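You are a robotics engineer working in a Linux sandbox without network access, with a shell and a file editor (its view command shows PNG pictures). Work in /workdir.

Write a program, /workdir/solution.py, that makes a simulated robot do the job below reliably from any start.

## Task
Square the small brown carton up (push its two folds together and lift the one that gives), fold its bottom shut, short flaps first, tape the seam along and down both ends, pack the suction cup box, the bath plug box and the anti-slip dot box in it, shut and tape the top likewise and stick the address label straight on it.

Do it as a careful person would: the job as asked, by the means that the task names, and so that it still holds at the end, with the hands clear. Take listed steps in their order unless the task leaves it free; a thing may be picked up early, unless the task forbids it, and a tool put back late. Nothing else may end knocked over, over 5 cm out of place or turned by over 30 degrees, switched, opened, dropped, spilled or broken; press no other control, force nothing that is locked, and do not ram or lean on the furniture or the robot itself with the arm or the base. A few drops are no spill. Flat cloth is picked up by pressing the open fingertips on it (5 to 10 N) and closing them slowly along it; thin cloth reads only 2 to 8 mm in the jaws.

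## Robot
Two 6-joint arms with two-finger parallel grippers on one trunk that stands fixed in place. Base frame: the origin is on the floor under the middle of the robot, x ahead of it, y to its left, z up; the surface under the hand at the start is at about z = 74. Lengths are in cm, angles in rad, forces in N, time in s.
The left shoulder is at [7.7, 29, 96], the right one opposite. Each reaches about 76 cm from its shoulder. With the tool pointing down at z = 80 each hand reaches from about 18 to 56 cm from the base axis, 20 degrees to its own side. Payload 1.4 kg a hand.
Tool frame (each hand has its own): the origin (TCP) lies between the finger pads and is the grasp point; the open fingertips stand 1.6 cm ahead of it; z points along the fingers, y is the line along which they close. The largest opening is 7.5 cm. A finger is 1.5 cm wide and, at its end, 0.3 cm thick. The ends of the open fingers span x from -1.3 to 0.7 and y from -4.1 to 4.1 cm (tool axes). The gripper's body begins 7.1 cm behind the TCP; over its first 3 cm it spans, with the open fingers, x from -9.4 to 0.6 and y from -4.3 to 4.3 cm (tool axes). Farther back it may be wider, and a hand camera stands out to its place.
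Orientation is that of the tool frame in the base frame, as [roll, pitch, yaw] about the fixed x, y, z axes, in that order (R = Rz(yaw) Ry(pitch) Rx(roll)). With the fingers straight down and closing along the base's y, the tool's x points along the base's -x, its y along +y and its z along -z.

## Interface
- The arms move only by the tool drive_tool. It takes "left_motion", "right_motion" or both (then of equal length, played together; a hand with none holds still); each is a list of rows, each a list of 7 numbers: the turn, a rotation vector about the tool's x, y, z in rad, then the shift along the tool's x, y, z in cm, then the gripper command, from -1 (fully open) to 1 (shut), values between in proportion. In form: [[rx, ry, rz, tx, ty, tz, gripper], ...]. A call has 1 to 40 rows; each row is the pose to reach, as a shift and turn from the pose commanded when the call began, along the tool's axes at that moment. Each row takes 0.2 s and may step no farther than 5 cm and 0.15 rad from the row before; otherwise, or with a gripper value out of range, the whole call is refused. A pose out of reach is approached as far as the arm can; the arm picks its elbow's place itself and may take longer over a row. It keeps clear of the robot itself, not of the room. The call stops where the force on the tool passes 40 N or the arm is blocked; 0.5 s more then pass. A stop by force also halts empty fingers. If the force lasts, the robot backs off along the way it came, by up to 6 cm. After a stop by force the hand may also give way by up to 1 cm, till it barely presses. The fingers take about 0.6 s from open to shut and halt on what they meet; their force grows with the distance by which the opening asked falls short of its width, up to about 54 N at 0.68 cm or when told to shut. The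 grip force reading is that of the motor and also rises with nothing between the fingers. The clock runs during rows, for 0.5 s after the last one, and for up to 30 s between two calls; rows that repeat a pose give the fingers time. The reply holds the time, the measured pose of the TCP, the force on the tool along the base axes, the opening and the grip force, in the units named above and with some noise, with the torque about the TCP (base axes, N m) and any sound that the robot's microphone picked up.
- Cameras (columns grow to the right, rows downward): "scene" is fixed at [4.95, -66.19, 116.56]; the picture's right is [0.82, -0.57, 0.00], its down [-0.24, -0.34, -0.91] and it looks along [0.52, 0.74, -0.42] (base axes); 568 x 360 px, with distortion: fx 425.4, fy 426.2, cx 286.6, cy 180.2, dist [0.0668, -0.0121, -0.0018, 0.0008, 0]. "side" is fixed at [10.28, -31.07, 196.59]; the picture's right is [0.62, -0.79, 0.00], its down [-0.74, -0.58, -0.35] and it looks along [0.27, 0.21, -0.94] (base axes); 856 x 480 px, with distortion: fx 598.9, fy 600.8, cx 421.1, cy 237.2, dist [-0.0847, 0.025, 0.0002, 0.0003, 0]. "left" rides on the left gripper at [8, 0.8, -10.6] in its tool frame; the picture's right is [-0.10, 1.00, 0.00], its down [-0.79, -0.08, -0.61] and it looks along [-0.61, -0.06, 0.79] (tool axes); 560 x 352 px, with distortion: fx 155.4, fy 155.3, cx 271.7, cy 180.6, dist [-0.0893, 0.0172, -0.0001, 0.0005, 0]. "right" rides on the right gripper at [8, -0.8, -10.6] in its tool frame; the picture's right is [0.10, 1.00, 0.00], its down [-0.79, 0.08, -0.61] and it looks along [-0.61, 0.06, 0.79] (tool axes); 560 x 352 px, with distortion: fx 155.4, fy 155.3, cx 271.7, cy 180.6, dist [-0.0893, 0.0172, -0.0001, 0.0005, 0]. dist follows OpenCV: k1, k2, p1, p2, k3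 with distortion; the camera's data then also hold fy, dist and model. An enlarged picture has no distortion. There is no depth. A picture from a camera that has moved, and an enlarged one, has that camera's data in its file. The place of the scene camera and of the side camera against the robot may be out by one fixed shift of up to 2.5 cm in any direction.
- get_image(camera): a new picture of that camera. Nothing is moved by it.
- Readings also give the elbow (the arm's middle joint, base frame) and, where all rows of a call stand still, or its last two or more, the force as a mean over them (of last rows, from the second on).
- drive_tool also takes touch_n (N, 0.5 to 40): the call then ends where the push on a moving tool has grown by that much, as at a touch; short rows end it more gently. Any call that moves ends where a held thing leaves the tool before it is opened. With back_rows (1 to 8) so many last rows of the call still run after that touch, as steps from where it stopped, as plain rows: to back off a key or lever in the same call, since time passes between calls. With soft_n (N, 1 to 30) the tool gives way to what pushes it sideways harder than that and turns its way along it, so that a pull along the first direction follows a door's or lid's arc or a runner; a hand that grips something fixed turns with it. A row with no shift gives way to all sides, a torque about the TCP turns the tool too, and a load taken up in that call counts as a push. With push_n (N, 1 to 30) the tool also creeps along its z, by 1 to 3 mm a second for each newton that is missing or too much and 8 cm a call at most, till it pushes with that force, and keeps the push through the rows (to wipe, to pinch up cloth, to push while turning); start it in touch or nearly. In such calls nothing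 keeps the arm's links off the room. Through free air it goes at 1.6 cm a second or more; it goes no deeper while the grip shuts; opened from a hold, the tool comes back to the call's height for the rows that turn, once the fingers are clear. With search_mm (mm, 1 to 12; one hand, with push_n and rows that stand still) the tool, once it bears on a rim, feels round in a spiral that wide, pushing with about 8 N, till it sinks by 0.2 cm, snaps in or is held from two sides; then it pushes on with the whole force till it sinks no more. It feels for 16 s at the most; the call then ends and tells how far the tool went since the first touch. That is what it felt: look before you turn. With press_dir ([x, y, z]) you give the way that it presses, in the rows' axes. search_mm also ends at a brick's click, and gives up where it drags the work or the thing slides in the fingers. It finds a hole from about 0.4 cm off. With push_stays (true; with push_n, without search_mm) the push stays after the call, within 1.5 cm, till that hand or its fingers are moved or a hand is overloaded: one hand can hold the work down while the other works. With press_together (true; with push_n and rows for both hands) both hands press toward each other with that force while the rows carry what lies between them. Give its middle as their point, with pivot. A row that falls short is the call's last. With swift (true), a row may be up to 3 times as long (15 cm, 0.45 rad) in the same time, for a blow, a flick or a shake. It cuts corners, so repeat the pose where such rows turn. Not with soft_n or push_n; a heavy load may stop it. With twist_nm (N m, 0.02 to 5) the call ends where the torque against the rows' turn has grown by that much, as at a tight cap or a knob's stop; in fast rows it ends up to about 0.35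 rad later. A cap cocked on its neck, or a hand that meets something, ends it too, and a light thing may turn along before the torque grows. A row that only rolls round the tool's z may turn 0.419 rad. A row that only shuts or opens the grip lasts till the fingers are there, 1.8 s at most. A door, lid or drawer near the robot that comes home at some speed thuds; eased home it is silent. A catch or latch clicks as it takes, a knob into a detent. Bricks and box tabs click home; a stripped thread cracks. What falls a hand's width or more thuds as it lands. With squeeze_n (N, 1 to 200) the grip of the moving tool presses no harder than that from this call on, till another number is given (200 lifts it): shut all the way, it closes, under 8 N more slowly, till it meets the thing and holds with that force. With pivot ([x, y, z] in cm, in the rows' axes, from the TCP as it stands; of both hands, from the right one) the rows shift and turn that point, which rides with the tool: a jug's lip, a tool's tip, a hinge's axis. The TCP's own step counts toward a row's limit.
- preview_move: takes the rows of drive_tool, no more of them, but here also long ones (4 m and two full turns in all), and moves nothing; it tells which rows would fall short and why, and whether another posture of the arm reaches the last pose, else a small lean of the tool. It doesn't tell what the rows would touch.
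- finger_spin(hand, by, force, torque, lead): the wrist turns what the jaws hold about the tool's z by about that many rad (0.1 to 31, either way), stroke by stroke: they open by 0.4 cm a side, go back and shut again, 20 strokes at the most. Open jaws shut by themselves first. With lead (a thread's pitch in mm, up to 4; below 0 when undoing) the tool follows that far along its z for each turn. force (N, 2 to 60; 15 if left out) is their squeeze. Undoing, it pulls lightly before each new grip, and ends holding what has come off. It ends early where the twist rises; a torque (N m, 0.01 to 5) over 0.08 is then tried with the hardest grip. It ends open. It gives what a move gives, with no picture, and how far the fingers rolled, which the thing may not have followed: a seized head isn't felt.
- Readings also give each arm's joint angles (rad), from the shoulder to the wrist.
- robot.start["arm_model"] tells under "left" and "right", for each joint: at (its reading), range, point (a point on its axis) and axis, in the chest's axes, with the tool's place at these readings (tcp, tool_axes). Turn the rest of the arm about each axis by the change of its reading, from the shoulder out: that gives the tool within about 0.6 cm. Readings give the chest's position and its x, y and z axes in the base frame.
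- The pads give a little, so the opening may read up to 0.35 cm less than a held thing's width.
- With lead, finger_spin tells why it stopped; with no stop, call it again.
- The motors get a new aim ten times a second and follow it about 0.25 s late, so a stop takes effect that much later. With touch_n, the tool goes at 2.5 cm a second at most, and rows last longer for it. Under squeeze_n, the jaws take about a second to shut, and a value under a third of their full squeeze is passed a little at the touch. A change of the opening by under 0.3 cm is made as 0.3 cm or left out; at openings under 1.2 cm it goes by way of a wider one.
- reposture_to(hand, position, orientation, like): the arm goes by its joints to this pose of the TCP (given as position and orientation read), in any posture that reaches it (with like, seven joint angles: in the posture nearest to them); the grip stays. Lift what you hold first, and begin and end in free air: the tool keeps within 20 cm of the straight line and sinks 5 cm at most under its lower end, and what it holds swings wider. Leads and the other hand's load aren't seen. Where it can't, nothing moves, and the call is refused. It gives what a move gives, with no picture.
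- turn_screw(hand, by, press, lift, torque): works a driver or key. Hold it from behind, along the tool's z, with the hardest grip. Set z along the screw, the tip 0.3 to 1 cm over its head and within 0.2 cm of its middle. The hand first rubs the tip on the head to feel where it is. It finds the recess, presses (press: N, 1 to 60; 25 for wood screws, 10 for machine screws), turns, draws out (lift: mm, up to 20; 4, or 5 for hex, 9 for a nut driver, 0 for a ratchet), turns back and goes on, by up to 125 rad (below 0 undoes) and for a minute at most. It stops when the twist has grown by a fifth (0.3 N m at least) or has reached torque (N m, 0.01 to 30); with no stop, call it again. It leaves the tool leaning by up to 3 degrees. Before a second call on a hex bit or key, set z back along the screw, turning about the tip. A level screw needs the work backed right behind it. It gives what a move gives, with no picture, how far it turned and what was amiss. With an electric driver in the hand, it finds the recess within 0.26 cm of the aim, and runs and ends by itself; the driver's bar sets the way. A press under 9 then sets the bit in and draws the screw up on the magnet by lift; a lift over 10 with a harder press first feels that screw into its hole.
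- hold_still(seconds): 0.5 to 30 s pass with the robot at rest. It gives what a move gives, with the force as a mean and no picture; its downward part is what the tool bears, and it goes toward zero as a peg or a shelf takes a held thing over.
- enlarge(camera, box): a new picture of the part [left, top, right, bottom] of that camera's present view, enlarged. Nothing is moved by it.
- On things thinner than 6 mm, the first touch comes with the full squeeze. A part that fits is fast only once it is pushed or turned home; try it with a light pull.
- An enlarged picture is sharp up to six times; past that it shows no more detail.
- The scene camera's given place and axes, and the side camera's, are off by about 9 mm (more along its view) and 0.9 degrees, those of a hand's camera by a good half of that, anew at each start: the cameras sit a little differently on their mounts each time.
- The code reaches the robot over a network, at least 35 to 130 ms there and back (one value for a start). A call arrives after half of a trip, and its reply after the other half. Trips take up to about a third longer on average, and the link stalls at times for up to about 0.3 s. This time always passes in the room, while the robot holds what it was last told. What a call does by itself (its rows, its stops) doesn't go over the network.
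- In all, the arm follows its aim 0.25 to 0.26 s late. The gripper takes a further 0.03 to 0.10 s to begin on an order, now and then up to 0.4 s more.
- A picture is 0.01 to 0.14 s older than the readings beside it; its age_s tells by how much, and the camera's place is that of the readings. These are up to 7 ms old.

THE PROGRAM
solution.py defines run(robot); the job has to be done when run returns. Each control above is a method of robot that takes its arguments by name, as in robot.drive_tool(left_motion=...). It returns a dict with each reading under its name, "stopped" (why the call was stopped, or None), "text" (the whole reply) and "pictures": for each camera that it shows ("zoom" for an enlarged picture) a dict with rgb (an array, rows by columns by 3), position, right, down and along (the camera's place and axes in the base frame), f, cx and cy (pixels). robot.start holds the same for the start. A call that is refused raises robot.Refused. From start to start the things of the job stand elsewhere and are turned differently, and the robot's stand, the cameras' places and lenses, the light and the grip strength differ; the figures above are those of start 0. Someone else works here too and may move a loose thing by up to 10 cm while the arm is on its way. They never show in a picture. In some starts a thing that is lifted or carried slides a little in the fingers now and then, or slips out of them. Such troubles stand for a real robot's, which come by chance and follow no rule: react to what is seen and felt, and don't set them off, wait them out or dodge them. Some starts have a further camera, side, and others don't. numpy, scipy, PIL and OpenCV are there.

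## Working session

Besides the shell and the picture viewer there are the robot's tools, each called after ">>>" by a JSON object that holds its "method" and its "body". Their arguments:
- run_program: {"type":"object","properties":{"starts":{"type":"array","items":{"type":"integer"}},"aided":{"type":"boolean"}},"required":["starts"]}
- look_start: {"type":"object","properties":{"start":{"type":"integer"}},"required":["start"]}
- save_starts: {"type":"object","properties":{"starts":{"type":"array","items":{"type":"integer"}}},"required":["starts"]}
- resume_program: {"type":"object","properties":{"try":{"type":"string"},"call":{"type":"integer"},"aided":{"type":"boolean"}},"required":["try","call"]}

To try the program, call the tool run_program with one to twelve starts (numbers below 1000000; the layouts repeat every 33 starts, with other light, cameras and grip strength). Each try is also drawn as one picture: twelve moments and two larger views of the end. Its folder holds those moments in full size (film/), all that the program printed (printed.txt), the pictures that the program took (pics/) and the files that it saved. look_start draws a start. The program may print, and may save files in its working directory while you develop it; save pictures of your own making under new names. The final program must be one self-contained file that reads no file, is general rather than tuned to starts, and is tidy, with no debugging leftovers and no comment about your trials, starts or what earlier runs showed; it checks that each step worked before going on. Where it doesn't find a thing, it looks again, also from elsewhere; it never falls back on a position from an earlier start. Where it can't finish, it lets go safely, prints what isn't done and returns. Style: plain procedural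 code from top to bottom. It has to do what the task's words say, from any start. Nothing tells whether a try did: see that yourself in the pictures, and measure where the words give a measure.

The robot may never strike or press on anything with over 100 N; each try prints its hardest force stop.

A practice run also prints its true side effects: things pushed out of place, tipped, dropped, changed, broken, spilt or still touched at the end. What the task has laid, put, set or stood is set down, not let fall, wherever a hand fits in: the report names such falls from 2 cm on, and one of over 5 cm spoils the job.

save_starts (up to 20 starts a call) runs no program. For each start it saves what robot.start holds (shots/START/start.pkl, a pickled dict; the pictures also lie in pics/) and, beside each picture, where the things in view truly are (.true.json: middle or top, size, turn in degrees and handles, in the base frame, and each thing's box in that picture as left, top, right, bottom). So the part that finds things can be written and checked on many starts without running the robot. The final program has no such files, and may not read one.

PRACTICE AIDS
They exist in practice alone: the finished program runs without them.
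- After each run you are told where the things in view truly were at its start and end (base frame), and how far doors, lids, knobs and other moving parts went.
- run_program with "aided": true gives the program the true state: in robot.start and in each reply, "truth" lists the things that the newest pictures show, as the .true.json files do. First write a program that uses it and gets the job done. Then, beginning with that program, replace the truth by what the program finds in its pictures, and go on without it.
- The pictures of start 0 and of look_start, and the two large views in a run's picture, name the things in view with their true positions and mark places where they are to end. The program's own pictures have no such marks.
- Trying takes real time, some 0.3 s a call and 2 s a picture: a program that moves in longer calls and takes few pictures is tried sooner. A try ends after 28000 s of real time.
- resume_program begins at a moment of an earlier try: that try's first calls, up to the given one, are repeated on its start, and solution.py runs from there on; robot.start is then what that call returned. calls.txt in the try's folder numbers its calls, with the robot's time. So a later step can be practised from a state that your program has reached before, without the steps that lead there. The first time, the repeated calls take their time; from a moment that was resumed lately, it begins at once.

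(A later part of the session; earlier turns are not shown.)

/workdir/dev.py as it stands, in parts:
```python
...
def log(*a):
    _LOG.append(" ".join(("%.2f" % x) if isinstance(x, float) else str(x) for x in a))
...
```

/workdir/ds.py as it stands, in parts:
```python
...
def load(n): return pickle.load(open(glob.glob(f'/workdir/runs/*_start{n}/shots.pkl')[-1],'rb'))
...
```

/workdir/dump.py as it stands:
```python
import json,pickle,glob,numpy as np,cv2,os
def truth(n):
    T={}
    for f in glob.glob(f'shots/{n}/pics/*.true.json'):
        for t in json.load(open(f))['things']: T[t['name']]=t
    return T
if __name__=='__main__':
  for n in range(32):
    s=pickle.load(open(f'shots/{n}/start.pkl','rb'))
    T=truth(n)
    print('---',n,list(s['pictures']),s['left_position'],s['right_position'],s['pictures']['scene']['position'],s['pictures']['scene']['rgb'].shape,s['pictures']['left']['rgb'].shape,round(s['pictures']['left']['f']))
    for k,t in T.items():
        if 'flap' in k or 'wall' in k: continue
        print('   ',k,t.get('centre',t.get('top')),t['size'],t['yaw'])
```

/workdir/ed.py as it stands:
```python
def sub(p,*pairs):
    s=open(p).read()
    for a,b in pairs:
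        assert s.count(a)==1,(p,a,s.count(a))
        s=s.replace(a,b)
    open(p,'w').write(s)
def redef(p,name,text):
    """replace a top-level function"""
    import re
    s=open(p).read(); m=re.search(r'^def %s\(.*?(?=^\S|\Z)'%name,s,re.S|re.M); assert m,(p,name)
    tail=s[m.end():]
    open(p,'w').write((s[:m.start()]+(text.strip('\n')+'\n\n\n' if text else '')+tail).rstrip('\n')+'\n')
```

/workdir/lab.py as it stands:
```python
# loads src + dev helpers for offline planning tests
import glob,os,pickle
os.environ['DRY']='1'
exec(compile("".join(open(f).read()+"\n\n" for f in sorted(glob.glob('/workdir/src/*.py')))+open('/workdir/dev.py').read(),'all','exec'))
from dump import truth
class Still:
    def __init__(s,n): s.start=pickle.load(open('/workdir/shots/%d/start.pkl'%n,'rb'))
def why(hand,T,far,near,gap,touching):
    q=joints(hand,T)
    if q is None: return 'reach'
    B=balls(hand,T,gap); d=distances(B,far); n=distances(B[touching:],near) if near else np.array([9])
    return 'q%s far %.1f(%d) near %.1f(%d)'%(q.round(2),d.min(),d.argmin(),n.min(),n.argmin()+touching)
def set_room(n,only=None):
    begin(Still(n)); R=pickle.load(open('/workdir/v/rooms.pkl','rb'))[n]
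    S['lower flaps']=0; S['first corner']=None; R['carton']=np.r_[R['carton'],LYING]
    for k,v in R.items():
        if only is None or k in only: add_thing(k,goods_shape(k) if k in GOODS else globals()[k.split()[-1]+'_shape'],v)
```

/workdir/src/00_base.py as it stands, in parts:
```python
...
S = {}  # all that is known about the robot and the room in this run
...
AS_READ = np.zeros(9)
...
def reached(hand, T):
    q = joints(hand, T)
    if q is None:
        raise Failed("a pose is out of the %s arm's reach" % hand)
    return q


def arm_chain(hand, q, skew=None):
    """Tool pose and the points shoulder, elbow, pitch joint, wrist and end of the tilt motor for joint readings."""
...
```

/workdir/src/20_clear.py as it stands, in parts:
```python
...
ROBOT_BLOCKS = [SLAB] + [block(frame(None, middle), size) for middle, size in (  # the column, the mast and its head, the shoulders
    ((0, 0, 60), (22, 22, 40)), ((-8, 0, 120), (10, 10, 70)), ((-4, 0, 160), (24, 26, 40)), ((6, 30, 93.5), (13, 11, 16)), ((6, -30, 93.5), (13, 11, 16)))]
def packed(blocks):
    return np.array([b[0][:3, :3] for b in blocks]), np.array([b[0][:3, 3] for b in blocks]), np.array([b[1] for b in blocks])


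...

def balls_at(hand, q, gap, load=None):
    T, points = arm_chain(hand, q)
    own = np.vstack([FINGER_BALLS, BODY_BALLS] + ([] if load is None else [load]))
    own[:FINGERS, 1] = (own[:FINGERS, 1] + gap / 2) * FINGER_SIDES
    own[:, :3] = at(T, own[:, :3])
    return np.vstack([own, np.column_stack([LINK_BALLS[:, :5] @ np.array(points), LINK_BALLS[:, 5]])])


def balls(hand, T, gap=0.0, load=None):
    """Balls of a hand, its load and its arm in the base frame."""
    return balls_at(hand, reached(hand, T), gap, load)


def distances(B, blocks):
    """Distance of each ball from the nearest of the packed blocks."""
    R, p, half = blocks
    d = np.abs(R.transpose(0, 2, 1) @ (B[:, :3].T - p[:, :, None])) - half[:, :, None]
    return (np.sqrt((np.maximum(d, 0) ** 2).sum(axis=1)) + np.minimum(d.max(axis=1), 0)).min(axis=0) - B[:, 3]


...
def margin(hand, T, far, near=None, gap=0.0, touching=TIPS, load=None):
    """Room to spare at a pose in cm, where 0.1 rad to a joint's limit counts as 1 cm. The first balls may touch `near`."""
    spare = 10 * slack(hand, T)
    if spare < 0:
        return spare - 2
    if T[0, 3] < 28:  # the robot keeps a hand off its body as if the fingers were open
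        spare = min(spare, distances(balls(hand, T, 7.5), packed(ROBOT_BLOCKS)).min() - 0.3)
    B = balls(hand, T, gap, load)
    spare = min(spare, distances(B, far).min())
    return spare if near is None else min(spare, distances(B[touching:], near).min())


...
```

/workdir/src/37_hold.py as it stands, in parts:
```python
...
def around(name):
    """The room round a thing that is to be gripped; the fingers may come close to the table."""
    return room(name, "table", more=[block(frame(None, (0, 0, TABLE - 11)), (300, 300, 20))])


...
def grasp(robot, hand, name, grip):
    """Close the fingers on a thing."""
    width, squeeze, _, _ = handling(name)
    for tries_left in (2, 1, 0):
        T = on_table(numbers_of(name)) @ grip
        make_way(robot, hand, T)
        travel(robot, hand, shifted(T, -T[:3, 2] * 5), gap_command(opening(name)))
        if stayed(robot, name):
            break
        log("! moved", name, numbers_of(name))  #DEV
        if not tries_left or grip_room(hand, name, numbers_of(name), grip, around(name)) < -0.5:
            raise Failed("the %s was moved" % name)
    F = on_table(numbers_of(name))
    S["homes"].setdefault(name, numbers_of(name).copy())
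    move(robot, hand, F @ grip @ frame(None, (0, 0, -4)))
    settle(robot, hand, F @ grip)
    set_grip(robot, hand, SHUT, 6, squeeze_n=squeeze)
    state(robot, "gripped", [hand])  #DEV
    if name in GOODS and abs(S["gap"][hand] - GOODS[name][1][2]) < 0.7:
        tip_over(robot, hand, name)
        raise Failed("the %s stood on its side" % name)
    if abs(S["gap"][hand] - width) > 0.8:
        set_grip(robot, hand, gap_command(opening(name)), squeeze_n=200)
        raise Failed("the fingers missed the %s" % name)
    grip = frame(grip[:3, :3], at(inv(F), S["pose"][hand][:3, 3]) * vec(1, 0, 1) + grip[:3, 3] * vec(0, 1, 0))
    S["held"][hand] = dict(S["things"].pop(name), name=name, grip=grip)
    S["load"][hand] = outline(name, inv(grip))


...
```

```bash
cd /workdir && cat src/35_survey.py src/80_job.py
```

```text
# ---------------------------------------------------------------- finding things

TABLE_SIZE = vec(55.2, 123.6)
DRAWINGS = [(22.9, y) for y in (15, 5, -5, -15)] + [(14, y) for y in (15, 5, -5)] + [(5, y) for y in (11.3, 8.7, -8.7, -11.3)]
LOOKOUTS = (((27, 24, 104), (15, 6, -30), 0), ((31, 10, 104), (12, -14, -30), 70), ((39, 20, 104), (10, -8, -30), -70))
CAMERA, GAZE = vec(8, 0, -10.6), unit((-0.25, 0, 1))  # in the tool's frame, where the camera is and where it sees past the fingers
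PLACE_SPREAD = (2, 2, 10)
MIRROR = np.diag([1.0, -1.0, 1.0, 1.0])


def top_shape(numbers):
    return [block(on_table(numbers, -0.1), (*TABLE_SIZE, 0.2), "cool grey")]


def table_shape(numbers):
    return [block(on_table(numbers, -10), (300, 300, 20))]


def walls_shape(numbers):
    """The table stands in a corner, and a door's lever stands out from the left wall."""
    return [block(on_table(numbers) @ frame(None, middle), size) for middle, size in
            (((TABLE_SIZE[0] / 2 + 11.5, 0, 0), (20, 300, 200)), ((0, TABLE_SIZE[1] / 2 + 11.5, 0), (300, 20, 200)), ((-43, 66, 28), (22, 18, 6)))]


def leaflet_face(numbers):
    return on_table(numbers) @ frame(turn((0, 1, 0), -61), (-9.65, 0, 0))


def leaflet_shape(numbers):
    return [block(leaflet_face(numbers) @ frame(None, (15.1, 0, -0.15)), (30.2, 42, 0.3), "white")]


def roll_shape(numbers):
    return ring(on_table(numbers, 2.4), 3.8, 5.4, 4.8, "brown") + [block(on_table(numbers, 2.4), (10, 10, 4.8))]


def paper_shape(numbers):
    return [block(on_table(numbers, 1.2), (30, 14, 2.4), "card")]


def over_table(places):
    """How far places lie within the table's edges."""
    return (TABLE_SIZE / 2 - np.abs(at(inv(on_table(numbers_of("table"))), places)[..., :2])).min(axis=-1)


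def carton_outline(numbers):
    """One block round the carton, up to its lowest upper flap."""
    corners = np.array([at(T, CORNERS * half) for T, half, _ in carton_shape(numbers)])
    low, high = corners.min(axis=(0, 1)), corners.max(axis=(0, 1))
    if abs(numbers[TILT] - STANDING) < 1:
        high[2] = max(corners[2::3, :, 2].max(axis=1).min(), corners[0, :, 2].max())
    return [block(frame(None, (low + high) / 2), high - low, "card")]


def best_fit(views, name, shape, guesses, spread=PLACE_SPREAD):
    """Fit a thing from each of some guesses, which come with a worth each, and keep the best."""
    tried, most = [], max(worth for worth, _ in guesses)
    for worth, numbers in guesses:
        if worth >= most - 0.35 * abs(most):
            add_thing(name, shape, numbers)
            fit(views, {name: spread}, (14, 9, 6, 4, 3))
            tried.append(dict(S["things"][name], worth=worth))
    S["things"][name] = max(tried, key=lambda thing: thing["worth"] / 2 + quality(thing))
    return S["things"][name]


def quality(thing):
    return thing["share"] * thing["count"] / (thing["count"] + 20)


def well_seen(name):
    thing = S["things"][name]
    return thing["share"] > (0.55 if name == "carton" else 0.4) and (thing["count"] > 25 or quality(thing) > 0.33) and thing["doubt"][:2].max() < 0.3


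def recognise(views):
    """Find all the things on the table, and with them how the cameras and the arms truly stand."""
    zero, flat = np.zeros(3), vec(0, 0, 0, 2, 0, 0, 0, 0, LYING)
    S.update({"things": {}, "lower flaps": 0, "first corner": None})
    flat[:3] = search(views, carton_outline(flat), (42, 0), 40, range(-90, 90, 6))[0][1]
    add_thing("carton", carton_shape, flat)
    fit(views, {"carton": (3, 3, 6, 0, 0, 0, 0, 0, 0)}, (36, 26, 18, 12, 8, 5, 4), True)
    drawings = [block(leaflet_face(zero) @ frame(None, (x, y, 0)), (5.5, 6.5, 0.1), "brown") for x, y in DRAWINGS]
    best_fit(views, "leaflet", leaflet_shape, search(views, drawings, flat, 50, range(-75, 76, 3))[:1], (1, 1, 2))
    L, yaw = on_table(numbers_of("leaflet")), numbers_of("leaflet")[2]
    best_fit(views, "table", top_shape, search(views, top_shape(zero), at(L, (-17.6, 3, 0)), 2, yaw + np.arange(-4, 5))[:1], (1, 1, 3))
    table = numbers_of("table")
    add_thing("table", table_shape, table)
    add_thing("walls", walls_shape, table)
    wanted = [("paper", paper_shape, range(0, 180, 6)), ("gun", gun_shape, range(0, 360, 6)), ("feeder", feeder_shape, range(-70, 71, 10))]
    wanted += [(name, goods_shape(name), range(0, 180, 15)) for name in GOODS] + [(name, roll_shape, [0]) for name in ("roll", "other roll")]
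    for name, shape, yaws in wanted:
        best_fit(views, name, shape, search(views, shape(zero), table, 62, table[2] + np.array(yaws), room("table")))
    spreads = {name: np.r_[PLACE_SPREAD, 0 * thing["numbers"][3:]] for name, thing in S["things"].items() if thing.get("share", 0) > 0.25}
    fit(views, spreads, (20, 14, 9, 6, 4, 3, 3), True)
    for hand in HANDS:
        set_skew(hand, skew_for(hand, *np.split(S["cameras"][hand]["numbers"][6:], [6])))


def snapshot(robot, camera):
    """A camera's view since the last move."""
    if camera not in S["views"]:
        S["views"][camera] = make_view(camera, note(robot.get_image(camera=camera))["pictures"][camera])
    return S["views"][camera]


def views_of(robot, point):
    """The views of the fixed cameras and of those on the hands that face a point."""
    return [snapshot(robot, camera) for camera in S["cameras"] if camera not in HANDS or unit(at(inv(S["pose"][camera]), point) - CAMERA) @ GAZE > 0.4]


def middle_of(name):
    """The middle of a thing and how far it reaches from there."""
    corners = np.vstack([at(T, CORNERS * half) for T, half, _ in coloured(name)])
    middle = (corners.min(axis=0) + corners.max(axis=0)) / 2
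    return middle, np.linalg.norm(corners - middle, axis=1).max()


def peer(robot, hands, middle, size, liking, left_out=None):
    """Take the hand that suits best to where its camera sees round a point, along a direction that a function likes; gives that view."""
    blocks, options = room(), []
    for hand, R, distance in product(hands, leanings(60), (17 + size, 22 + 1.4 * size, 30 + 1.4 * size)):
        T = frame(R, middle - R @ (CAMERA + GAZE * distance))
        if slack(hand, T) > 0.1:
            options.append((liking(R @ GAZE) - 0.08 * np.abs(reached(hand, T) - reached(hand, S["pose"][hand])).sum() - distance / 50, hand, T))
    for _, hand, T in sorted(options, key=lambda option: -option[0]):
        clear = spare_room(balls(hand, T, 7.5), blocks, standing(other(hand))).min() > 4
        if clear and first_hit(at(T, CAMERA), middle[None], room(left_out))[1][0] > np.linalg.norm(middle - at(T, CAMERA)):
            travel(robot, hand, T)
            return [snapshot(robot, hand)]
    return []


def new_view(robot, hands, name, views):
    """Add to the views one of a thing from a new side."""
    middle, size = middle_of(name)
    known = [unit(middle - view["T"][:3, 3]) for view in views if np.linalg.norm(middle - view["T"][:3, 3]) < 32 + 1.5 * size]
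    views += peer(robot, hands, middle, size, lambda gaze: min([np.linalg.norm(gaze - way) for way in known] + [0.8]), name)


def survey(robot):
    """Look the table over from above, then its things from nearer by."""
    views = [make_view(camera, picture) for camera, picture in robot.start["pictures"].items()]
    for point, way, roll in LOOKOUTS:
        left = tool(point, way, (-1, 0, -1)) @ frame(turn(UP, roll))
        right = shifted(MIRROR @ left @ MIRROR, (0, -12, 0))
        drive(robot, {hand: joint_path(hand, S["aim"][hand], T) for hand, T in zip(HANDS, (left, right))})
        views += [snapshot(robot, camera) for camera in (HANDS if roll else S["cameras"])]
    for hand in HANDS:
        seat_camera(hand, views)
    recognise(views)
    for hand, name in (("right", "gun"), ("left", "feeder"), ("left", "carton"), ("left", "bath plug box"), ("right", "carton"), ("right", "gun")):
        new_view(robot, [hand], name, views)
    recognise(views)
    keep_look(robot, "survey", views)  #DEV


def locate(views, name, believed, reach):
    """Find a thing in the views within reach of where it is believed to be."""
    shape, plain = S["things"][name]["shape"], np.r_[0, 0, 0, believed[3:]]
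    if name == "carton":
        loose = (14 if abs(believed[TILT] - STANDING) < 1 else 4) * np.r_[1, 1, believed[SHORT_FLAPS] < 80]
        pattern, yaws, spread = carton_outline(plain), range(-40, 41, 8), (*PLACE_SPREAD, 1 if S["lower flaps"] else 6, *loose, 0)
    else:
        pattern, yaws, spread = shape(plain), range(-90, 90, 15) if name in GOODS else range(-60, 61, 6), PLACE_SPREAD
    guesses = [(worth, np.r_[place, believed[3:]]) for worth, place in search(views, pattern, believed, reach, believed[2] + np.array(yaws))[:4]]
    return best_fit(views, name, shape, guesses + [(guesses[0][0], believed)], spread)


def carton_guesses():
    """Other ways in which the carton may have come to be."""
    if abs(numbers_of("carton")[TILT] - STANDING) < 1:
        flaps = [*product((0, 55), repeat=2), (90, 90)] if numbers_of("carton")[SHORT_FLAPS].min() > 80 else []
        return [carton_but(LONG_FLAPS, angles) for angles in flaps] + [carton_but(TILT, LYING)]
    return [carton_but(THETA, theta) for theta in (2, 25, 50, 75) if not S["lower flaps"]] + [carton_but(TILT, tilt) for tilt in (STANDING, LYING, UPSIDE_DOWN)[:2 + (S["lower flaps"] > 0)]]


def look(robot, name, others=(), free=HANDS):
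    """See where a thing is now, if need be from elsewhere with the free hands; it may also be as other sets of numbers say."""
    before = S["things"][name]
    views = views_of(robot, middle_of(name)[0])
    for reach in (13, 14, 20, 30, 45):
        found = [locate(views, name, numbers, reach) for numbers in (before["numbers"], *others)]
        S["things"][name] = max(found, key=lambda thing: quality(thing) + 0.03 * (thing is found[0]))
        keep_look(robot, name, views, before, found)  #DEV
        if well_seen(name):
            return
        S["things"][name] = before
        if not free:
            return
        others = carton_guesses() if name == "carton" and reach > 13 else others
        new_view(robot, [hand for hand in free if hand not in S["load"]], name, views)
    raise Failed("the %s is not to be seen" % name)


def glance(robot):
    """Take note if someone has moved any of the small things."""
    for name in [name for name in ("gun", "feeder", *GOODS) if name in S["things"]]:
        before = S["things"][name]
        look(robot, name, free=())
        if np.hypot(*(numbers_of(name) - before["numbers"])[:2]) < 2 or S["things"][name]["share"] < 0.6:
            S["things"][name] = before


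def stayed(robot, name):
    """Whether a thing is still where the hands are about to take it."""
    aims, before = dict(S["aim"]), numbers_of(name)
    look(robot, name)
    if np.linalg.norm((numbers_of(name) - before)[PLACE] * vec(1, 1, middle_of(name)[1] / 60)) > 1.5:
        return False
    if any(S["aim"][hand] is not aims[hand] for hand in HANDS):
        travel_both(robot, aims, S["grip"])
    return True


def confirm(robot, name):
    if not stayed(robot, name):
        raise Failed("the %s was moved" % name)


def shows(robot, kind, points):
    """For each camera that can see some points, the share of them that has a colour."""
    seen = []
    for view in views_of(robot, points.mean(axis=0)):
        colours, shown = colours_at(view, project(view, points))
        shown &= first_hit(view["T"][:3, 3], points, packed([part for name in S["things"] for part in coloured(name)]))[1] > np.linalg.norm(points - view["T"][:3, 3], axis=1) - 1
        if shown.sum() > len(points) / 3:
            seen.append(likeness(colours[shown], kind).mean())
    log("  shows", kind, np.round(seen, 2))  #DEV
    return seen
# ---------------------------------------------------------------- the job
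# Each kind of work on the standing carton has a function that tells how much room there is to spare for it.

BEST_PLACE = vec(42, -8, 46)  # x, y and turn of a standing carton that both arms reach most easily


def short_flap_room(C, theta):
    return plan_short_flaps(C, theta)[0] + 0.3


def closing_room(C, theta):
    spare = taping_room(C, theta)
    return spare if spare < 0 else min(spare, plan_long_flaps(C, theta)[0] + 0.3)


def packing_room(C, _):
    return plan_stowing(C)[0]


PACKING_NEEDS = [packing_room, short_flap_room, closing_room]


def work_places(needs):
    """The best few places for the standing carton, with a liking each that grows with the count of coming needs met."""
    theta, others, found = np.clip(carton()[1], 86, 110), fixtures("table"), []
    places = [vec(*place) for place in product(range(32, 57, 2), range(-22, 29, 2), range(4, 71, 6))]
    places.sort(key=lambda place: np.linalg.norm((place - BEST_PLACE) / vec(1, 1.5, 3)))
    for count in range(len(needs), 0, -1):
        fitting = []
        for place in places:
            if len(fitting) < 10 and over_table(place) > 8.5 and all(np.abs((place - known) / vec(1, 1, 3)).sum() > 3 for known, liking in fitting if liking > 2 * count - 1.4):
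                C = resting(place, STANDING, theta)
                spare = min(1.0, (over_table(place) - 8) / 3, (carton_clearance(C, theta, others) - 1) / 2)
                for need in needs[:count][::-1]:
                    spare = min(spare, need(C, theta)) if spare > 0.1 else 0
                fitting += [(place, 2 * (count - 1 + spare))] * int(spare > 0.1)
        found += fitting
    log("! places", len(found), *["%s %.1f" % f for f in sorted(found, key=lambda pair: -pair[1])[:2]])  #DEV
    return sorted(found, key=lambda pair: -pair[1])


def make_workable(robot, needs):
    """Stand the carton where the first of its coming needs is met, and if possible the others."""
    look(robot, "carton")
    for least in (0, -0.2, -0.3, -0.3):
        C, theta = carton()
        if C[2, 2] > 0.5 and over_table(C[:3, 3]) > 6 and needs[0](C, theta) > least:
            return
        places = work_places(needs)
        if not places:
            raise Failed("there is no place for the carton")
        (slide_carton if C[2, 2] > 0.5 and numbers_of("carton")[LONG_FLAPS].max() > CREASED else carry_by_flap)(robot, places)
    raise Failed("the carton does not stand within reach")


def shut_short_flaps(robot):
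    make_workable(robot, [short_flap_room, closing_room])
    fold_short_flaps(robot)


def shut_long_flaps(robot):
    make_workable(robot, [closing_room])
    fold_long_flaps(robot)


def tape(robot):
    if "right" not in S["held"]:
        if numbers_of("carton")[LONG_FLAPS].min() < CREASED:
            shut_long_flaps(robot)
        make_workable(robot, [taping_room])
        fetch_gun(robot)
    tape_seam(robot)


def lay_down(robot):
    """Lay the carton on its side once its bottom is taped."""
    if not S["lower flaps"]:
        S["lower flaps"], numbers_of("carton")[THETA:] = 90, (180 - carton()[1], 0, 0, 0, 0, UPSIDE_DOWN)
    look(robot, "carton")
    if carton()[0][2, 2] < -0.5:
        topple_carton(robot, work_places(PACKING_NEEDS))
    if carton()[0][2, 2] < -0.5:
        raise Failed("the carton fell back")


def clear_hands(robot):
    for hand in HANDS:
        free_hand(robot, hand)


def steps():
    """The job's steps: what each does, its function and that function's arguments."""
    def shutting(end):
        return [("fold the short %s flaps" % end, shut_short_flaps), ("fold the long %s flaps" % end, shut_long_flaps), ("tape the %s" % end, tape)]

    return [("find the things", survey), ("square the carton up", square_up), *shutting("bottom"), ("turn the carton over", lay_down),
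            *[("pack the %s" % name, pack_box, name) for name in PACKING], *shutting("top"),
            ("put the tape gun back", return_gun), ("take the label", take_label), ("stick the label on", stick_label), ("take the hands clear", clear_hands)]


def free_hand(robot, hand):
    if hand in S["held"] and lost(hand):
        release(robot, hand, 7.5)
    withdraw(robot, hand)
    if hand in S["held"]:
        set_down(robot, hand, S["held"][hand]["numbers"])
    park(robot, hand, standing(other(hand)))


def recover(robot):
    """Get the hands empty and clear after a step went wrong, and see how that left the carton."""
    for action in (lambda: free_hand(robot, "right"), lambda: free_hand(robot, "left"), lambda: look(robot, "carton", carton_guesses())):
        try:
            action()
        except Exception as trouble:
            print("Could not get clear: %s." % trouble)
            log("!! recover", told(trouble))  #DEV


def carry_out(robot, todo):
    """Do the steps in turn, each with a few tries; gives those that are left."""
    for done, (title, step, *arguments) in enumerate(todo):
        begin_step(robot, title)  #DEV
        for count in range(6):
            if count % 3 == 0:
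                S["stuck"].clear()
            try:
                glance(robot)
                step(robot, *arguments)
                break
            except Exception as trouble:
                print("Could not %s: %s." % (title, trouble))
                log("!! FAILED", title, told(trouble))  #DEV
                recover(robot)
        else:
            return todo[done:]
    return []
```

```bash
cd /workdir && export OMP_NUM_THREADS=1; cat > k62.py <<'E'
import glob,re,sys,numpy as np
rows=[]
for f in sorted(glob.glob('/workdir/runs/'+sys.argv[1]+'_start*/log.txt')):
    L=open(f).read().split('\n'); cur=None
    for i,l in enumerate(L):
        m=re.match(r'#(\d+) roll \[(.*?)\] -> \[(.*?)\] (-?\d+)(?: gun \[(.*?)\] box \[(.*?)\])?',l)
        if not m: continue
        key=np.array(m[2].split(),float); got=np.array(m[3].split(),float)
        heard=L[i-1] if L[i-1].startswith('   #'+m[1]+' ') else ''
        if key[0]==11.5: cur=dict(f=f.split('/')[-2],keys=[],snap=0,err=(m[5],m[6])); rows.append(cur)
        if cur is not None:
            cur['keys'].append((key,got,int(m[4])))
            if 'snap' in heard: cur['snap']=key[1]
            if key[1]==-3.5: cur=None
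rows.sort(key=lambda r:-r['keys'][-2][1][0])
print(len(rows))
for r in rows[:int(sys.argv[2])]+[r for r in rows[int(sys.argv[2]):] if r['snap']]:
    print(r['f'],'snap',r['snap'],'pull',r['keys'][-2][0][3],'before',r['keys'][-3][1],'after',r['keys'][-2][1],r['keys'][-2][2],'wall',r['keys'][-1][1],r['err'])
print(np.percentile([r['keys'][-2][1][0] for r in rows],[10,50,90]))
E
python k62.py '0[678]*' 14
```

```text
93
068_start145 snap 0 pull 0.0 before [19.6 -0.3  5.4] after [19.5 -0.2  9.5] -9 wall [19.6 -0.2 13.6] ('-0.4  0.3 -0.4', '13.  -2.8')
070_start135 snap 6.0 pull 0.0 before [13.4 -0.2 -4.9] after [19.5  0.1 -5.1] -18 wall [19.6  0.1  6.1] (' 0.1  0.3 -0.6', '0.  0.1')
070_start139 snap 6.0 pull 0.0 before [13.2 -0.1 -4.8] after [19.4  0.2 -5. ] -18 wall [19.2  0.   6. ] ('0.1 0.2 0. ', '0.2 0.1')
070_start142 snap 6.0 pull 0.0 before [13.3 -0.3 -4.9] after [19.4  0.6 -5.3] -18 wall [19.5  0.3  6.1] (None, None)
070_start145 snap 6.0 pull 0.0 before [13.3 -0.4 -5. ] after [19.4  0.5 -5.5] -18 wall [19.6  0.   6. ] (None, None)
070_start148 snap 6.0 pull 0.0 before [13.6 -0.4 -4.9] after [19.4  0.2 -5.3] -18 wall [19.5  0.   5.8] (' 0.1 -0.2 -0.5', '0.3 0. ')
070_start149 snap 6.0 pull 0.0 before [13.2 -0.5 -4.9] after [19.4  0.6 -5.5] -18 wall [19.5 -0.1  6.1] (None, None)
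068_start135 snap 6.0 pull 0.0 before [13.2 -0.1 -4.7] after [19.3  0.2 -4.9] -18 wall [19.6  0.1  6. ] (' 0.2  0.3 -0.5', '0. 0.')
069_start132 snap 6.0 pull 0.0 before [13.3 -0.2 -4.9] after [19.3  0.3 -5.1] -18 wall [19.5  0.2  6.2] (' 0.4  0.3 -0.4', '0.2 0.2')
070_start147 snap 6.0 pull 0.0 before [13.8 -0.3 -4.8] after [19.2  0.3 -5.2] -18 wall [19.5  0.   5.9] (None, None)
075_start276 snap 0 pull 1.0 before [12.3  0.3  0.6] after [14.3 -0.5 -0.2] -44 wall [12.1  0.2 -3.5] (None, None)
083_start341 snap -3.5 pull 2.0 before [11.7  0.3  1.1] after [14.3 -0.6 -0.2] -44 wall [12.5 -0.1 -3.5] (' 0.1  0.7 -0.4', ' 0.3 -0.5')
073_start222 snap 0 pull 1.0 before [11.8  0.2  1.3] after [14.2 -0.5 -0. ] -44 wall [12.6 -0.1 -3.4] (' 0.5  0.3 -0.6', '0.6 0.1')
073_start224 snap 0 pull 1.0 before [11.8  0.3  1. ] after [14.2 -0.3 -0.3] -44 wall [12.1  0.1 -3.4] (None, None)
070_start149 snap 6.0 pull 2.0 before [-11.5  -0.5   0.9] after [-0.8  0.2  1. ] 3 wall [7.5 0.3 1.1] (None, None)
070_start149 snap 6.0 pull 2.0 before [-11.4  -0.5   1. ] after [-0.8  0.2  1.1] 3 wall [7.4 0.3 1.1] (None, None)
070_start149 snap 6.0 pull 2.0 before [-11.7  -0.4   0.8] after [-1.   0.1  1.1] 3 wall [7.4 0.3 1.2] (' 0.7 -0.  -0.6', ' 0.5 -0.1')
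070_start147 snap 6.0 pull 2.0 before [-11.6  -0.5   0.9] after [-1.1  0.3  1.1] 3 wall [7.5 0.4 1.1] (' 0.6 -0.3 -0.4', ' 0.4 -0.3')
070_start142 snap 6.0 pull 2.0 before [-11.8  -0.4   0.8] after [-1.2  0.   1. ] 3 wall [7.7 0.3 0.9] (' 0.4 -0.2 -0.2', ' 0.3 -0.2')
070_start145 snap -4.7 pull 2.0 before [-11.7  -0.4   0.8] after [-1.2  0.3  1. ] 3 wall [7.7 0.3 1. ] (' 0.3  0.2 -0.3', ' 0.2 -0.1')
070_start147 snap 6.0 pull 2.0 before [-11.5  -0.5   1. ] after [-1.3  0.1  1.1] 3 wall [7.5 0.3 1.1] (None, None)
070_start147 snap 6.0 pull 2.0 before [-11.5  -0.7   1. ] after [-1.4  0.2  1.1] 2 wall [7.6 0.1 1.1] (None, None)
[12.42 12.8  18.22]
```

```bash
cd /workdir && export OMP_NUM_THREADS=1; python k62.py '07[1-9]' 12; python k62.py '08*' 4; grep -n "count\|share" src/30_sight.py | head -20
```

```text
71
075_start276 snap 0 pull 1.0 before [12.3  0.3  0.6] after [14.3 -0.5 -0.2] -44 wall [12.1  0.2 -3.5] (None, None)
073_start222 snap 0 pull 1.0 before [11.8  0.2  1.3] after [14.2 -0.5 -0. ] -44 wall [12.6 -0.1 -3.4] (' 0.5  0.3 -0.6', '0.6 0.1')
073_start224 snap 0 pull 1.0 before [11.8  0.3  1. ] after [14.2 -0.3 -0.3] -44 wall [12.1  0.1 -3.4] (None, None)
074_start254 snap 0 pull 1.0 before [12.4 -0.   0.9] after [14.2 -0.2 -0.8] -44 wall [12.2  0.1 -3.3] (' 0.4 -0.3 -0.7', ' 0.4 -0.1')
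073_start228 snap 0 pull 1.0 before [11.7 -0.   1.4] after [14.1 -0.6 -0.2] -44 wall [12.4  0.1 -3.4] (None, None)
073_start229 snap 0 pull 1.0 before [11.5  0.3  1.1] after [14.1 -0.3 -0.1] -44 wall [12.3 -0.1 -3.4] (' 0.4 -0.1 -0.3', ' 0.5 -0.2')
074_start232 snap 0 pull 1.0 before [11.7  0.3  1.2] after [14.1  0.2 -0.5] -44 wall [12.6  0.2 -3.5] (None, None)
074_start245 snap 0 pull 1.0 before [11.5  0.   1.5] after [14.1 -0.6 -0.2] -45 wall [11.   0.9 -3.4] (' 0.2  0.3 -0.6', ' 0.5 -0. ')
075_start283 snap 0 pull 1.0 before [12.4  0.3  0.7] after [14.1 -0.2 -0.7] -44 wall [12.2  0.1 -3.2] (' 0.4  0.5 -0.5', ' 0.4 -0.2')
071_start168 snap 0 pull 1.0 before [12.4 -0.2  1. ] after [14.  -0.4 -0.4] -44 wall [12.6  0.2 -3.9] (None, None)
073_start219 snap 0 pull 1.0 before [11.6  0.3  1. ] after [14.  -0.4 -0.4] -44 wall [12.6 -0.  -3.7] (' 0.4  0.2 -0.2', ' 0.8 -0. ')
074_start248 snap 0 pull 1.0 before [11.9  0.1  1.1] after [14.  -0.3 -0.2] -44 wall [12.3  0.1 -3.5] (None, None)
[12.5 12.8 14.1]
4
083_start341 snap -3.5 pull 2.0 before [11.7  0.3  1.1] after [14.3 -0.6 -0.2] -44 wall [12.5 -0.1 -3.5] (' 0.1  0.7 -0.4', ' 0.3 -0.5')
082_start359 snap 0 pull 0.0 before [11.2  0.2  1. ] after [12.9  0.3 -0. ] -46 wall [12.6 -0.  -3.6] (' 0.1  0.2 -0.1', ' 0.2 -0.4')
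083_start341 snap 0 pull 0.0 before [10.9  0.2  1.3] after [12.7  0.2  0.3] -46 wall [12.4 -0.1 -3.3] (' 0.4  0.6 -0.6', ' 0.5 -0.3')
082_start359 snap 0 pull 0.0 before [11.2  0.1  1. ] after [12.5  0.1  0.3] -47 wall [12.2 -0.  -3.6] (' 0.4 -0.2 -0.2', ' 0.4 -0.1')
[12.56 12.8  13.88]
118:    count = pixels[..., 0].size
119:    colours = cv2.remap(view["rgb"], flat, None, cv2.INTER_LINEAR, borderMode=cv2.BORDER_REPLICATE).reshape(-1, 3)[:count]
120:    hidden = cv2.remap(view["hidden"], flat, None, cv2.INTER_NEAREST, borderValue=1).ravel()[:count]
162:            count = int(min(length / 1.3, 4 * math.sqrt(length) - 2) + 0.3)
163:            places += [(a + (b - a) * (k + 0.5) / count) / half for k in range(count)]
164:            owners += [index] * count
165:            ways += [(b - a) / length] * count
232:    Each thing is left with the doubt in its numbers, the count of its outline's points in view and the share of them found."""
244:            P, found_count, count = placed(parts[name], *samples[name][:2]), 0, 0
258:                found_count, count = found_count + ((np.abs(found - here) < 2 * blur) & (worth > 0.15))[outline].sum(), count + outline.sum()
259:            things[name].update(count=count, share=found_count / max(count, 1))
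275:    total, count = 0.0, 0.3
281:        total, count = total + weight * likeness(colours, kind), count + weight
282:    return total / count
```

```bash
cd /workdir && export OMP_NUM_THREADS=1; cat lk.py | head -30; cat > k63.py <<'E'
exec(open('/workdir/lab.py').read())
import sys,glob
for f in sys.argv[1:]:
    data=pickle.load(open(f,'rb')); print(f,len(data),[type(x) for x in data])
E
python k63.py runs/083_start341/look_542_gun*.pkl; grep -n "def keep_look" -A22 dev.py
```

```text
# python lk.py RUN/START NNN_name [..] : redraw saved looks -> v/lk.jpg ; also importable helpers (exec)
exec(open('/workdir/see.py').read())
import sys
def rundir(s):
    r,n=s.split('/'); return '/workdir/runs/%03d_start%s'%(int(r),n)
def load_look(s,tag):
    name,st,before,vs,truth=pickle.load(open(glob.glob('%s/look_%s*.pkl'%(rundir(s),tag))[0] if not s.startswith('/') else s,'rb'))
    restore_state(st); keep={k:dict(S[k]) for k in ("read","pose","gap","load","skew")}; V=[]
    for cam,pic,state_ in vs:
        S.update(state_); V.append(make_view(cam,dict(pic,rgb=cv2.imdecode(pic['rgb'],1))))
    S.update(keep)
    return name,before,V,truth
def tiles(ims,cols):
    ims=list(ims)+[0*ims[0]]*(-len(ims)%cols)
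    return np.vstack([np.hstack(ims[i:i+cols]) for i in range(0,len(ims),cols)])
if __name__=='__main__' and sys.argv[0].endswith('lk.py'):
    ims=[]
    for a in sys.argv[1:]:
        s,tag=a.split(':'); name,before,V,truth=load_look(s,tag)
        print(a,name,[v['camera'] for v in V])
        m,r=middle_of(name)
        ims+=[crop(v,draw(v,[name]),m,r*1.5+2) for v in V[:4]]
    cv2.imwrite('/workdir/v/lk.jpg',tiles(ims,4))
runs/083_start341/look_542_gun.pkl 5 [<class 'str'>, <class 'dict'>, <class 'numpy.ndarray'>, <class 'list'>, <class 'dict'>]
204:def keep_look(robot, name, views, before=None, found=()):
205-    for k in ([name] if name != "survey" else ("carton", "gun", "feeder", *GOODS)):
206-        t = S["things"][k]; n = len(_LOG); true = true_place(robot, k) if robot.truth else None
207-        if k == "carton" and true is not None: del _LOG[n:]
208-        d = None if true is None else t["numbers"] - true
209-        if d is not None: d[2] = wrap(d[2], 180)
210-        moved = isinstance(before, dict) and np.abs((t["numbers"] - before["numbers"])[:8] / vec(1, 1, 4, 4, 8, 8, 8, 8)[:len(t["numbers"])]).max() > 1
211-        if moved or not isinstance(before, dict) or not well_seen(k) or len(found) > 1 or (d is not None and np.abs(d[:8] / vec(.8, .8, 3, 4, 10, 10, 16, 16)[:len(d)]).max() > 1):
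212-            log("#%d see" % robot.n, k[:7], t["numbers"][:2].round(1), t["numbers"][2:].round(1 if k == "in hand" else 0), *(() if d is None else ("err", d[:2].round(1), d[2:8].round().astype(int))), "s%.0f n%d d%.2f" % (100 * t["share"], t["count"], t["doubt"][:2].max()), *([[int(100 * quality(f)) for f in found]] * (len(found) > 1)))
213-    if not DRY:
214-        pickle.dump((name, plain_state(), before if isinstance(before, (str, type(None))) else before["numbers"], [v["dev"] for v in views], robot.truth), open("look_%03d_%s.pkl" % (robot.n, name[:4]), "wb"))
215-
216-
217-_make_view = make_view
218-def make_view(camera, picture):
219-    return dict(_make_view(camera, picture), dev=(camera, dict(picture, rgb=cv2.imencode(".jpg", picture["rgb"], [1, 97, cv2.IMWRITE_JPEG_SAMPLING_FACTOR, cv2.IMWRITE_JPEG_SAMPLING_FACTOR_444])[1]), {k: dict(S[k]) for k in ("read", "pose", "gap", "load", "skew")}))
220-def flap_state(robot, angle, lags, forces):
221-    if not robot.truth: return
222-    C, th, fl = true_carton(robot)
223-    log("  flap %d:" % angle, *["%.0f" % fl.get((s, 1), -99) for s in SIDES], "lag", np.round(lags, 1), "F", np.round(list(forces.values()), 1), *(() if C is None else ((C - carton()[0])[:2, 3].round(1),)))
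224-def told(trouble):
225-    return trouble if isinstance(trouble, Failed) else traceback.format_exc()[-700:]
```

```bash
cd /workdir && export OMP_NUM_THREADS=1; grep -c "moved gun" runs/0[78]*/log.txt | grep -v ":0"; grep -B3 "moved gun" runs/07*/log.txt runs/08[0-2]*/log.txt | cut -c1-150 | head -40; python lk.py 83/341:542_gun 83/341:545_gun
```

```text
runs/075_start284/log.txt:1
runs/083_start341/log.txt:5
runs/075_start284/log.txt-! shift gun right ease 4.1 bonus -0.2 [ 54. -55. -28.] [ 54. -54. -80.] 
runs/075_start284/log.txt-#454 see gun [ 54.5 -54.9] [-27.] err [-0.1 -0.5] [-58] s36 n77 d0.39
runs/075_start284/log.txt-#456 see gun [ 54.5 -54.9] [31.] err [-0.1 -0.5] [0] s82 n178 d0.21
runs/075_start284/log.txt:! moved gun [ 54.53 -54.88  30.67]
83/341:542_gun gun ['scene', 'right']
83/341:545_gun gun ['scene', 'right']
```

View /workdir/v/lk.jpg

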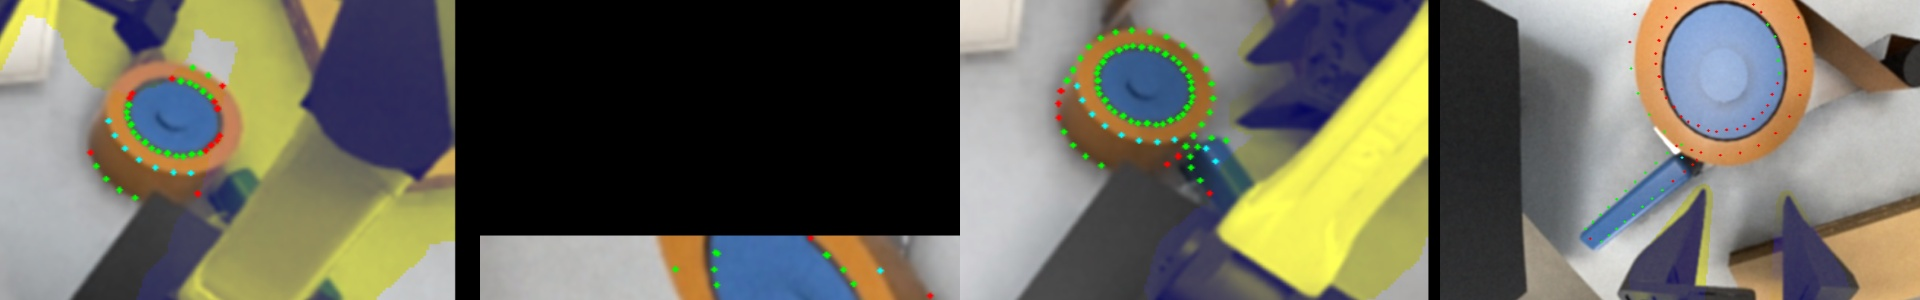

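```bash
cd /workdir && export OMP_NUM_THREADS=1; cat > k63.py <<'E'
import sys,glob,pickle,numpy as np
out={}
for f in sorted(glob.glob('/workdir/runs/07[345]_start*/look_*.pkl')+glob.glob('/workdir/runs/08[23]_start*/look_*.pkl')):
    if f.endswith(('cart.pkl','surv.pkl','in h.pkl')): continue
    name,st,before,vs,truth=pickle.load(open(f,'rb'))
    t=st['things'].get(name)
    if t is None or 'doubt' not in t or not isinstance(before,np.ndarray): continue
    q=t["share"] * t["count"] / (t["count"] + 20)
    if t["share"] > 0.4 and (t["count"] > 25 or q > 0.33) and t["doubt"][:2].max() < 0.3:
        d=t['numbers']-before
        out.setdefault(name,[]).append((t['doubt'][2],abs((d[2]+90)%180-90),np.hypot(*d[:2]),f[14:]))
for k,v in out.items():
    print(k,len(v),np.percentile([x[0] for x in v],[50,75,90,97,100]).round(1))
    for x in sorted(v,reverse=True)[:14 if k=='gun' else 2]: print('   %.1f turn %.0f moved %.1f %s'%x)
    for x in v:
        if k=='gun' and x[1]>12: print('   T %.1f turn %.0f moved %.1f %s'%x)
E
python k63.py
```

```text
suction cup box 247 [1.5 1.9 2.3 2.9 3.6]
   3.6 turn 1 moved 1.1 075_start264/look_117_suct.pkl
   3.5 turn 1 moved 0.1 073_start225/look_304_suct.pkl
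bath plug box 274 [1.8 2.2 2.7 3.8 5.4]
   5.4 turn 0 moved 0.1 075_start266/look_206_bath.pkl
   4.6 turn 2 moved 0.2 075_start282/look_210_bath.pkl
gun 416 [0.5 0.6 0.9 3.9 6.8]
   6.8 turn 42 moved 0.4 083_start341/look_268_gun.pkl
   5.3 turn 2 moved 0.1 075_start282/look_422_gun.pkl
   5.2 turn 0 moved 0.8 075_start284/look_413_gun.pkl
   5.1 turn 47 moved 0.0 075_start283/look_050_gun.pkl
   5.0 turn 1 moved 1.0 073_start209/look_548_gun.pkl
   4.9 turn 60 moved 0.8 075_start284/look_450_gun.pkl
   4.8 turn 0 moved 0.8 075_start284/look_195_gun.pkl
   4.8 turn 5 moved 0.4 083_start341/look_482_gun.pkl
   4.8 turn 44 moved 0.2 075_start282/look_444_gun.pkl
   4.4 turn 25 moved 0.0 075_start282/look_352_gun.pkl
   4.1 turn 3 moved 0.8 075_start284/look_393_gun.pkl
   4.0 turn 0 moved 0.1 075_start282/look_294_gun.pkl
   3.9 turn 49 moved 0.8 083_start341/look_542_gun.pkl
   3.9 turn 49 moved 0.2 083_start341/look_626_gun.pkl
   T 3.9 turn 41 moved 0.0 075_start282/look_074_gun.pkl
   T 4.4 turn 25 moved 0.0 075_start282/look_352_gun.pkl
   T 4.8 turn 44 moved 0.2 075_start282/look_444_gun.pkl
   T 5.1 turn 47 moved 0.0 075_start283/look_050_gun.pkl
   T 4.9 turn 60 moved 0.8 075_start284/look_450_gun.pkl
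   T 0.6 turn 59 moved 0.2 075_start284/look_456_gun.pkl
   T 6.8 turn 42 moved 0.4 083_start341/look_268_gun.pkl
   T 3.9 turn 54 moved 0.3 083_start341/look_320_gun.pkl
   T 3.9 turn 49 moved 0.8 083_start341/look_542_gun.pkl
   T 0.8 turn 48 moved 0.0 083_start341/look_545_gun.pkl
   T 3.8 turn 50 moved 0.2 083_start341/look_563_gun.pkl
   T 0.8 turn 48 moved 0.1 083_start341/look_566_gun.pkl
   T 3.9 turn 49 moved 0.2 083_start341/look_584_gun.pkl
   T 0.7 turn 48 moved 0.1 083_start341/look_587_gun.pkl
   T 3.9 turn 49 moved 0.2 083_start341/look_605_gun.pkl
   T 0.8 turn 48 moved 0.1 083_start341/look_608_gun.pkl
   T 3.9 turn 49 moved 0.2 083_start341/look_626_gun.pkl
   T 0.8 turn 48 moved 0.1 083_start341/look_629_gun.pkl
anti-slip dot box 163 [1.1 1.5 1.8 2.3 3.9]
   3.9 turn 1 moved 0.4 075_start292/look_126_anti.pkl
   2.9 turn 2 moved 0.1 075_start271/look_055_anti.pkl
feeder 188 [1.2 1.4 1.8 2.7 3.7]
   3.7 turn 13 moved 17.3 075_start280/look_367_feed.pkl
   3.4 turn 15 moved 17.3 075_start280/look_471_feed.pkl
```

```bash
cd /workdir && export OMP_NUM_THREADS=1; python - <<'E'
from ed import *
sub('src/35_survey.py',('''    thing = S["things"][name]
    return thing["share"]''','''    thing = S["things"][name]
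    if name == "gun" and thing["doubt"][2] > 2.5:  # its round roll alone does not tell its turn
        return False
    return thing["share"]'''))
sub('src/20_clear.py',('''def balls_at(hand, q, gap, load=None):
    T, points = arm_chain(hand, q)''','''def balls_at(hand, q, gap, load=None, skew=None):
    T, points = arm_chain(hand, q, skew)'''),
('''the robot keeps a hand off its body as if the fingers were open
        spare = min(spare, distances(balls(hand, T, 7.5), packed(ROBOT_BLOCKS)).min() - 0.3)''','''the robot keeps a hand off its body by its readings, and as if the fingers were open
        spare = min(spare, distances(balls_at(hand, reached(hand, T), 7.5, skew=AS_READ), packed(ROBOT_BLOCKS)).min() - 0.3)'''))
sub('src/37_hold.py',('around(name)) < -0.5:','around(name)) < -0.1:'))
E
(python plan.py 0,1,3,4,6,7,8,9,10,11,12,13,14,15,16 > v/p1.txt 2>&1 &); python plan.py 2,17,18,19,20,21,22,23,24,25,26,27,28,29,30,31 > v/p2.txt 2>&1; sleep 5; cat v/p1.txt v/p2.txt | cut -c1-160
```

```text
Still running in the background as job /tmp/bash_jobs.1000/dd2735ab3936 (pid 15401).
```

```bash
cd /workdir && sleep 60; pgrep -f plan.py; cat v/p1.txt v/p2.txt | cut -c1-160
```

```text
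0 OK t692 cpu 67 pinch 2 pass 6 gun 2
1 OK t696 cpu 477 pinch 4 pass 3 gun 2
3 STOP t165 cpu 20 pinch 1 pass 2 gun 0
 !! FAILED fold the long bottom flaps the long flaps do not stay half shut
4 STOP t145 cpu 20 pinch 1 pass 0 gun 0
 !! FAILED fold the long bottom flaps the long flaps do not stay half shut
6 STOP t480 cpu 72 pinch 2 pass 4 gun 1
 !! FAILED fold the short top flaps the fingers missed the short flaps
7 STOP t140 cpu 19 pinch 1 pass 0 gun 0
 !! FAILED fold the long bottom flaps the long flaps do not stay half shut
8 OK t692 cpu 74 pinch 2 pass 6 gun 2
9 STOP t146 cpu 20 pinch 1 pass 1 gun 0
 !! FAILED fold the long bottom flaps the long flaps do not stay half shut
10 OK t704 cpu 67 pinch 2 pass 6 gun 2
11 OK t781 cpu 93 pinch 2 pass 8 gun 2
12 STOP t447 cpu 64 pinch 2 pass 3 gun 1
 !! FAILED fold the short top flaps the fingers missed the short flaps
13 STOP t490 cpu 74 pinch 2 pass 5 gun 1
 !! FAILED fold the short top flaps the fingers missed the short flaps
14 OK t728 cpu 77 pinch 2 pass 7 gun 2
15 OK t708 cpu 74 pinch 2 pass 6 gun 2
16 STOP t480 cpu 53 pinch 2 pass 5 gun 1
 !! FAILED fold the short top flaps the fingers missed the short flaps
2 OK t726 cpu 291 pinch 4 pass 4 gun 2
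17 OK t714 cpu 76 pinch 2 pass 7 gun 2
18 STOP t493 cpu 78 pinch 2 pass 5 gun 1
 !! FAILED fold the short top flaps the fingers missed the short flaps
19 STOP t463 cpu 60 pinch 2 pass 5 gun 1
 !! FAILED fold the short top flaps the fingers missed the short flaps
20 OK t708 cpu 599 pinch 3 pass 5 gun 2
21 STOP t495 cpu 63 pinch 2 pass 5 gun 1
 !! FAILED fold the short top flaps the fingers missed the short flaps
22 STOP t511 cpu 72 pinch 2 pass 5 gun 1
 !! FAILED fold the short top flaps the fingers missed the short flaps
23 STOP t150 cpu 171 pinch 1 pass 0 gun 0
 !! FAILED fold the long bottom flaps the long flaps do not stay half shut
24 STOP t532 cpu 58 pinch 2 pass 7 gun 1
 !! FAILED fold the short top flaps the fingers missed the short flaps
25 STOP t473 cpu 27 pinch 2 pass 5 gun 1
 !! FAILED fold the short top flaps the fingers missed the short flaps
26 STOP t515 cpu 37 pinch 2 pass 6 gun 1
 !! FAILED fold the short top flaps the fingers missed the short flaps
27 OK t690 cpu 34 pinch 2 pass 6 gun 2
28 STOP t199 cpu 13 pinch 1 pass 3 gun 0
 !! FAILED fold the long bottom flaps the long flaps do not stay half shut
29 OK t835 cpu 80 pinch 2 pass 10 gun 2
30 STOP t154 cpu 9 pinch 1 pass 1 gun 0
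 !! FAILED fold the long bottom flaps the long flaps do not stay half shut
31 STOP t145 cpu 9 pinch 1 pass 0 gun 0
 !! FAILED fold the long bottom flaps the long flaps do not stay half shut
```

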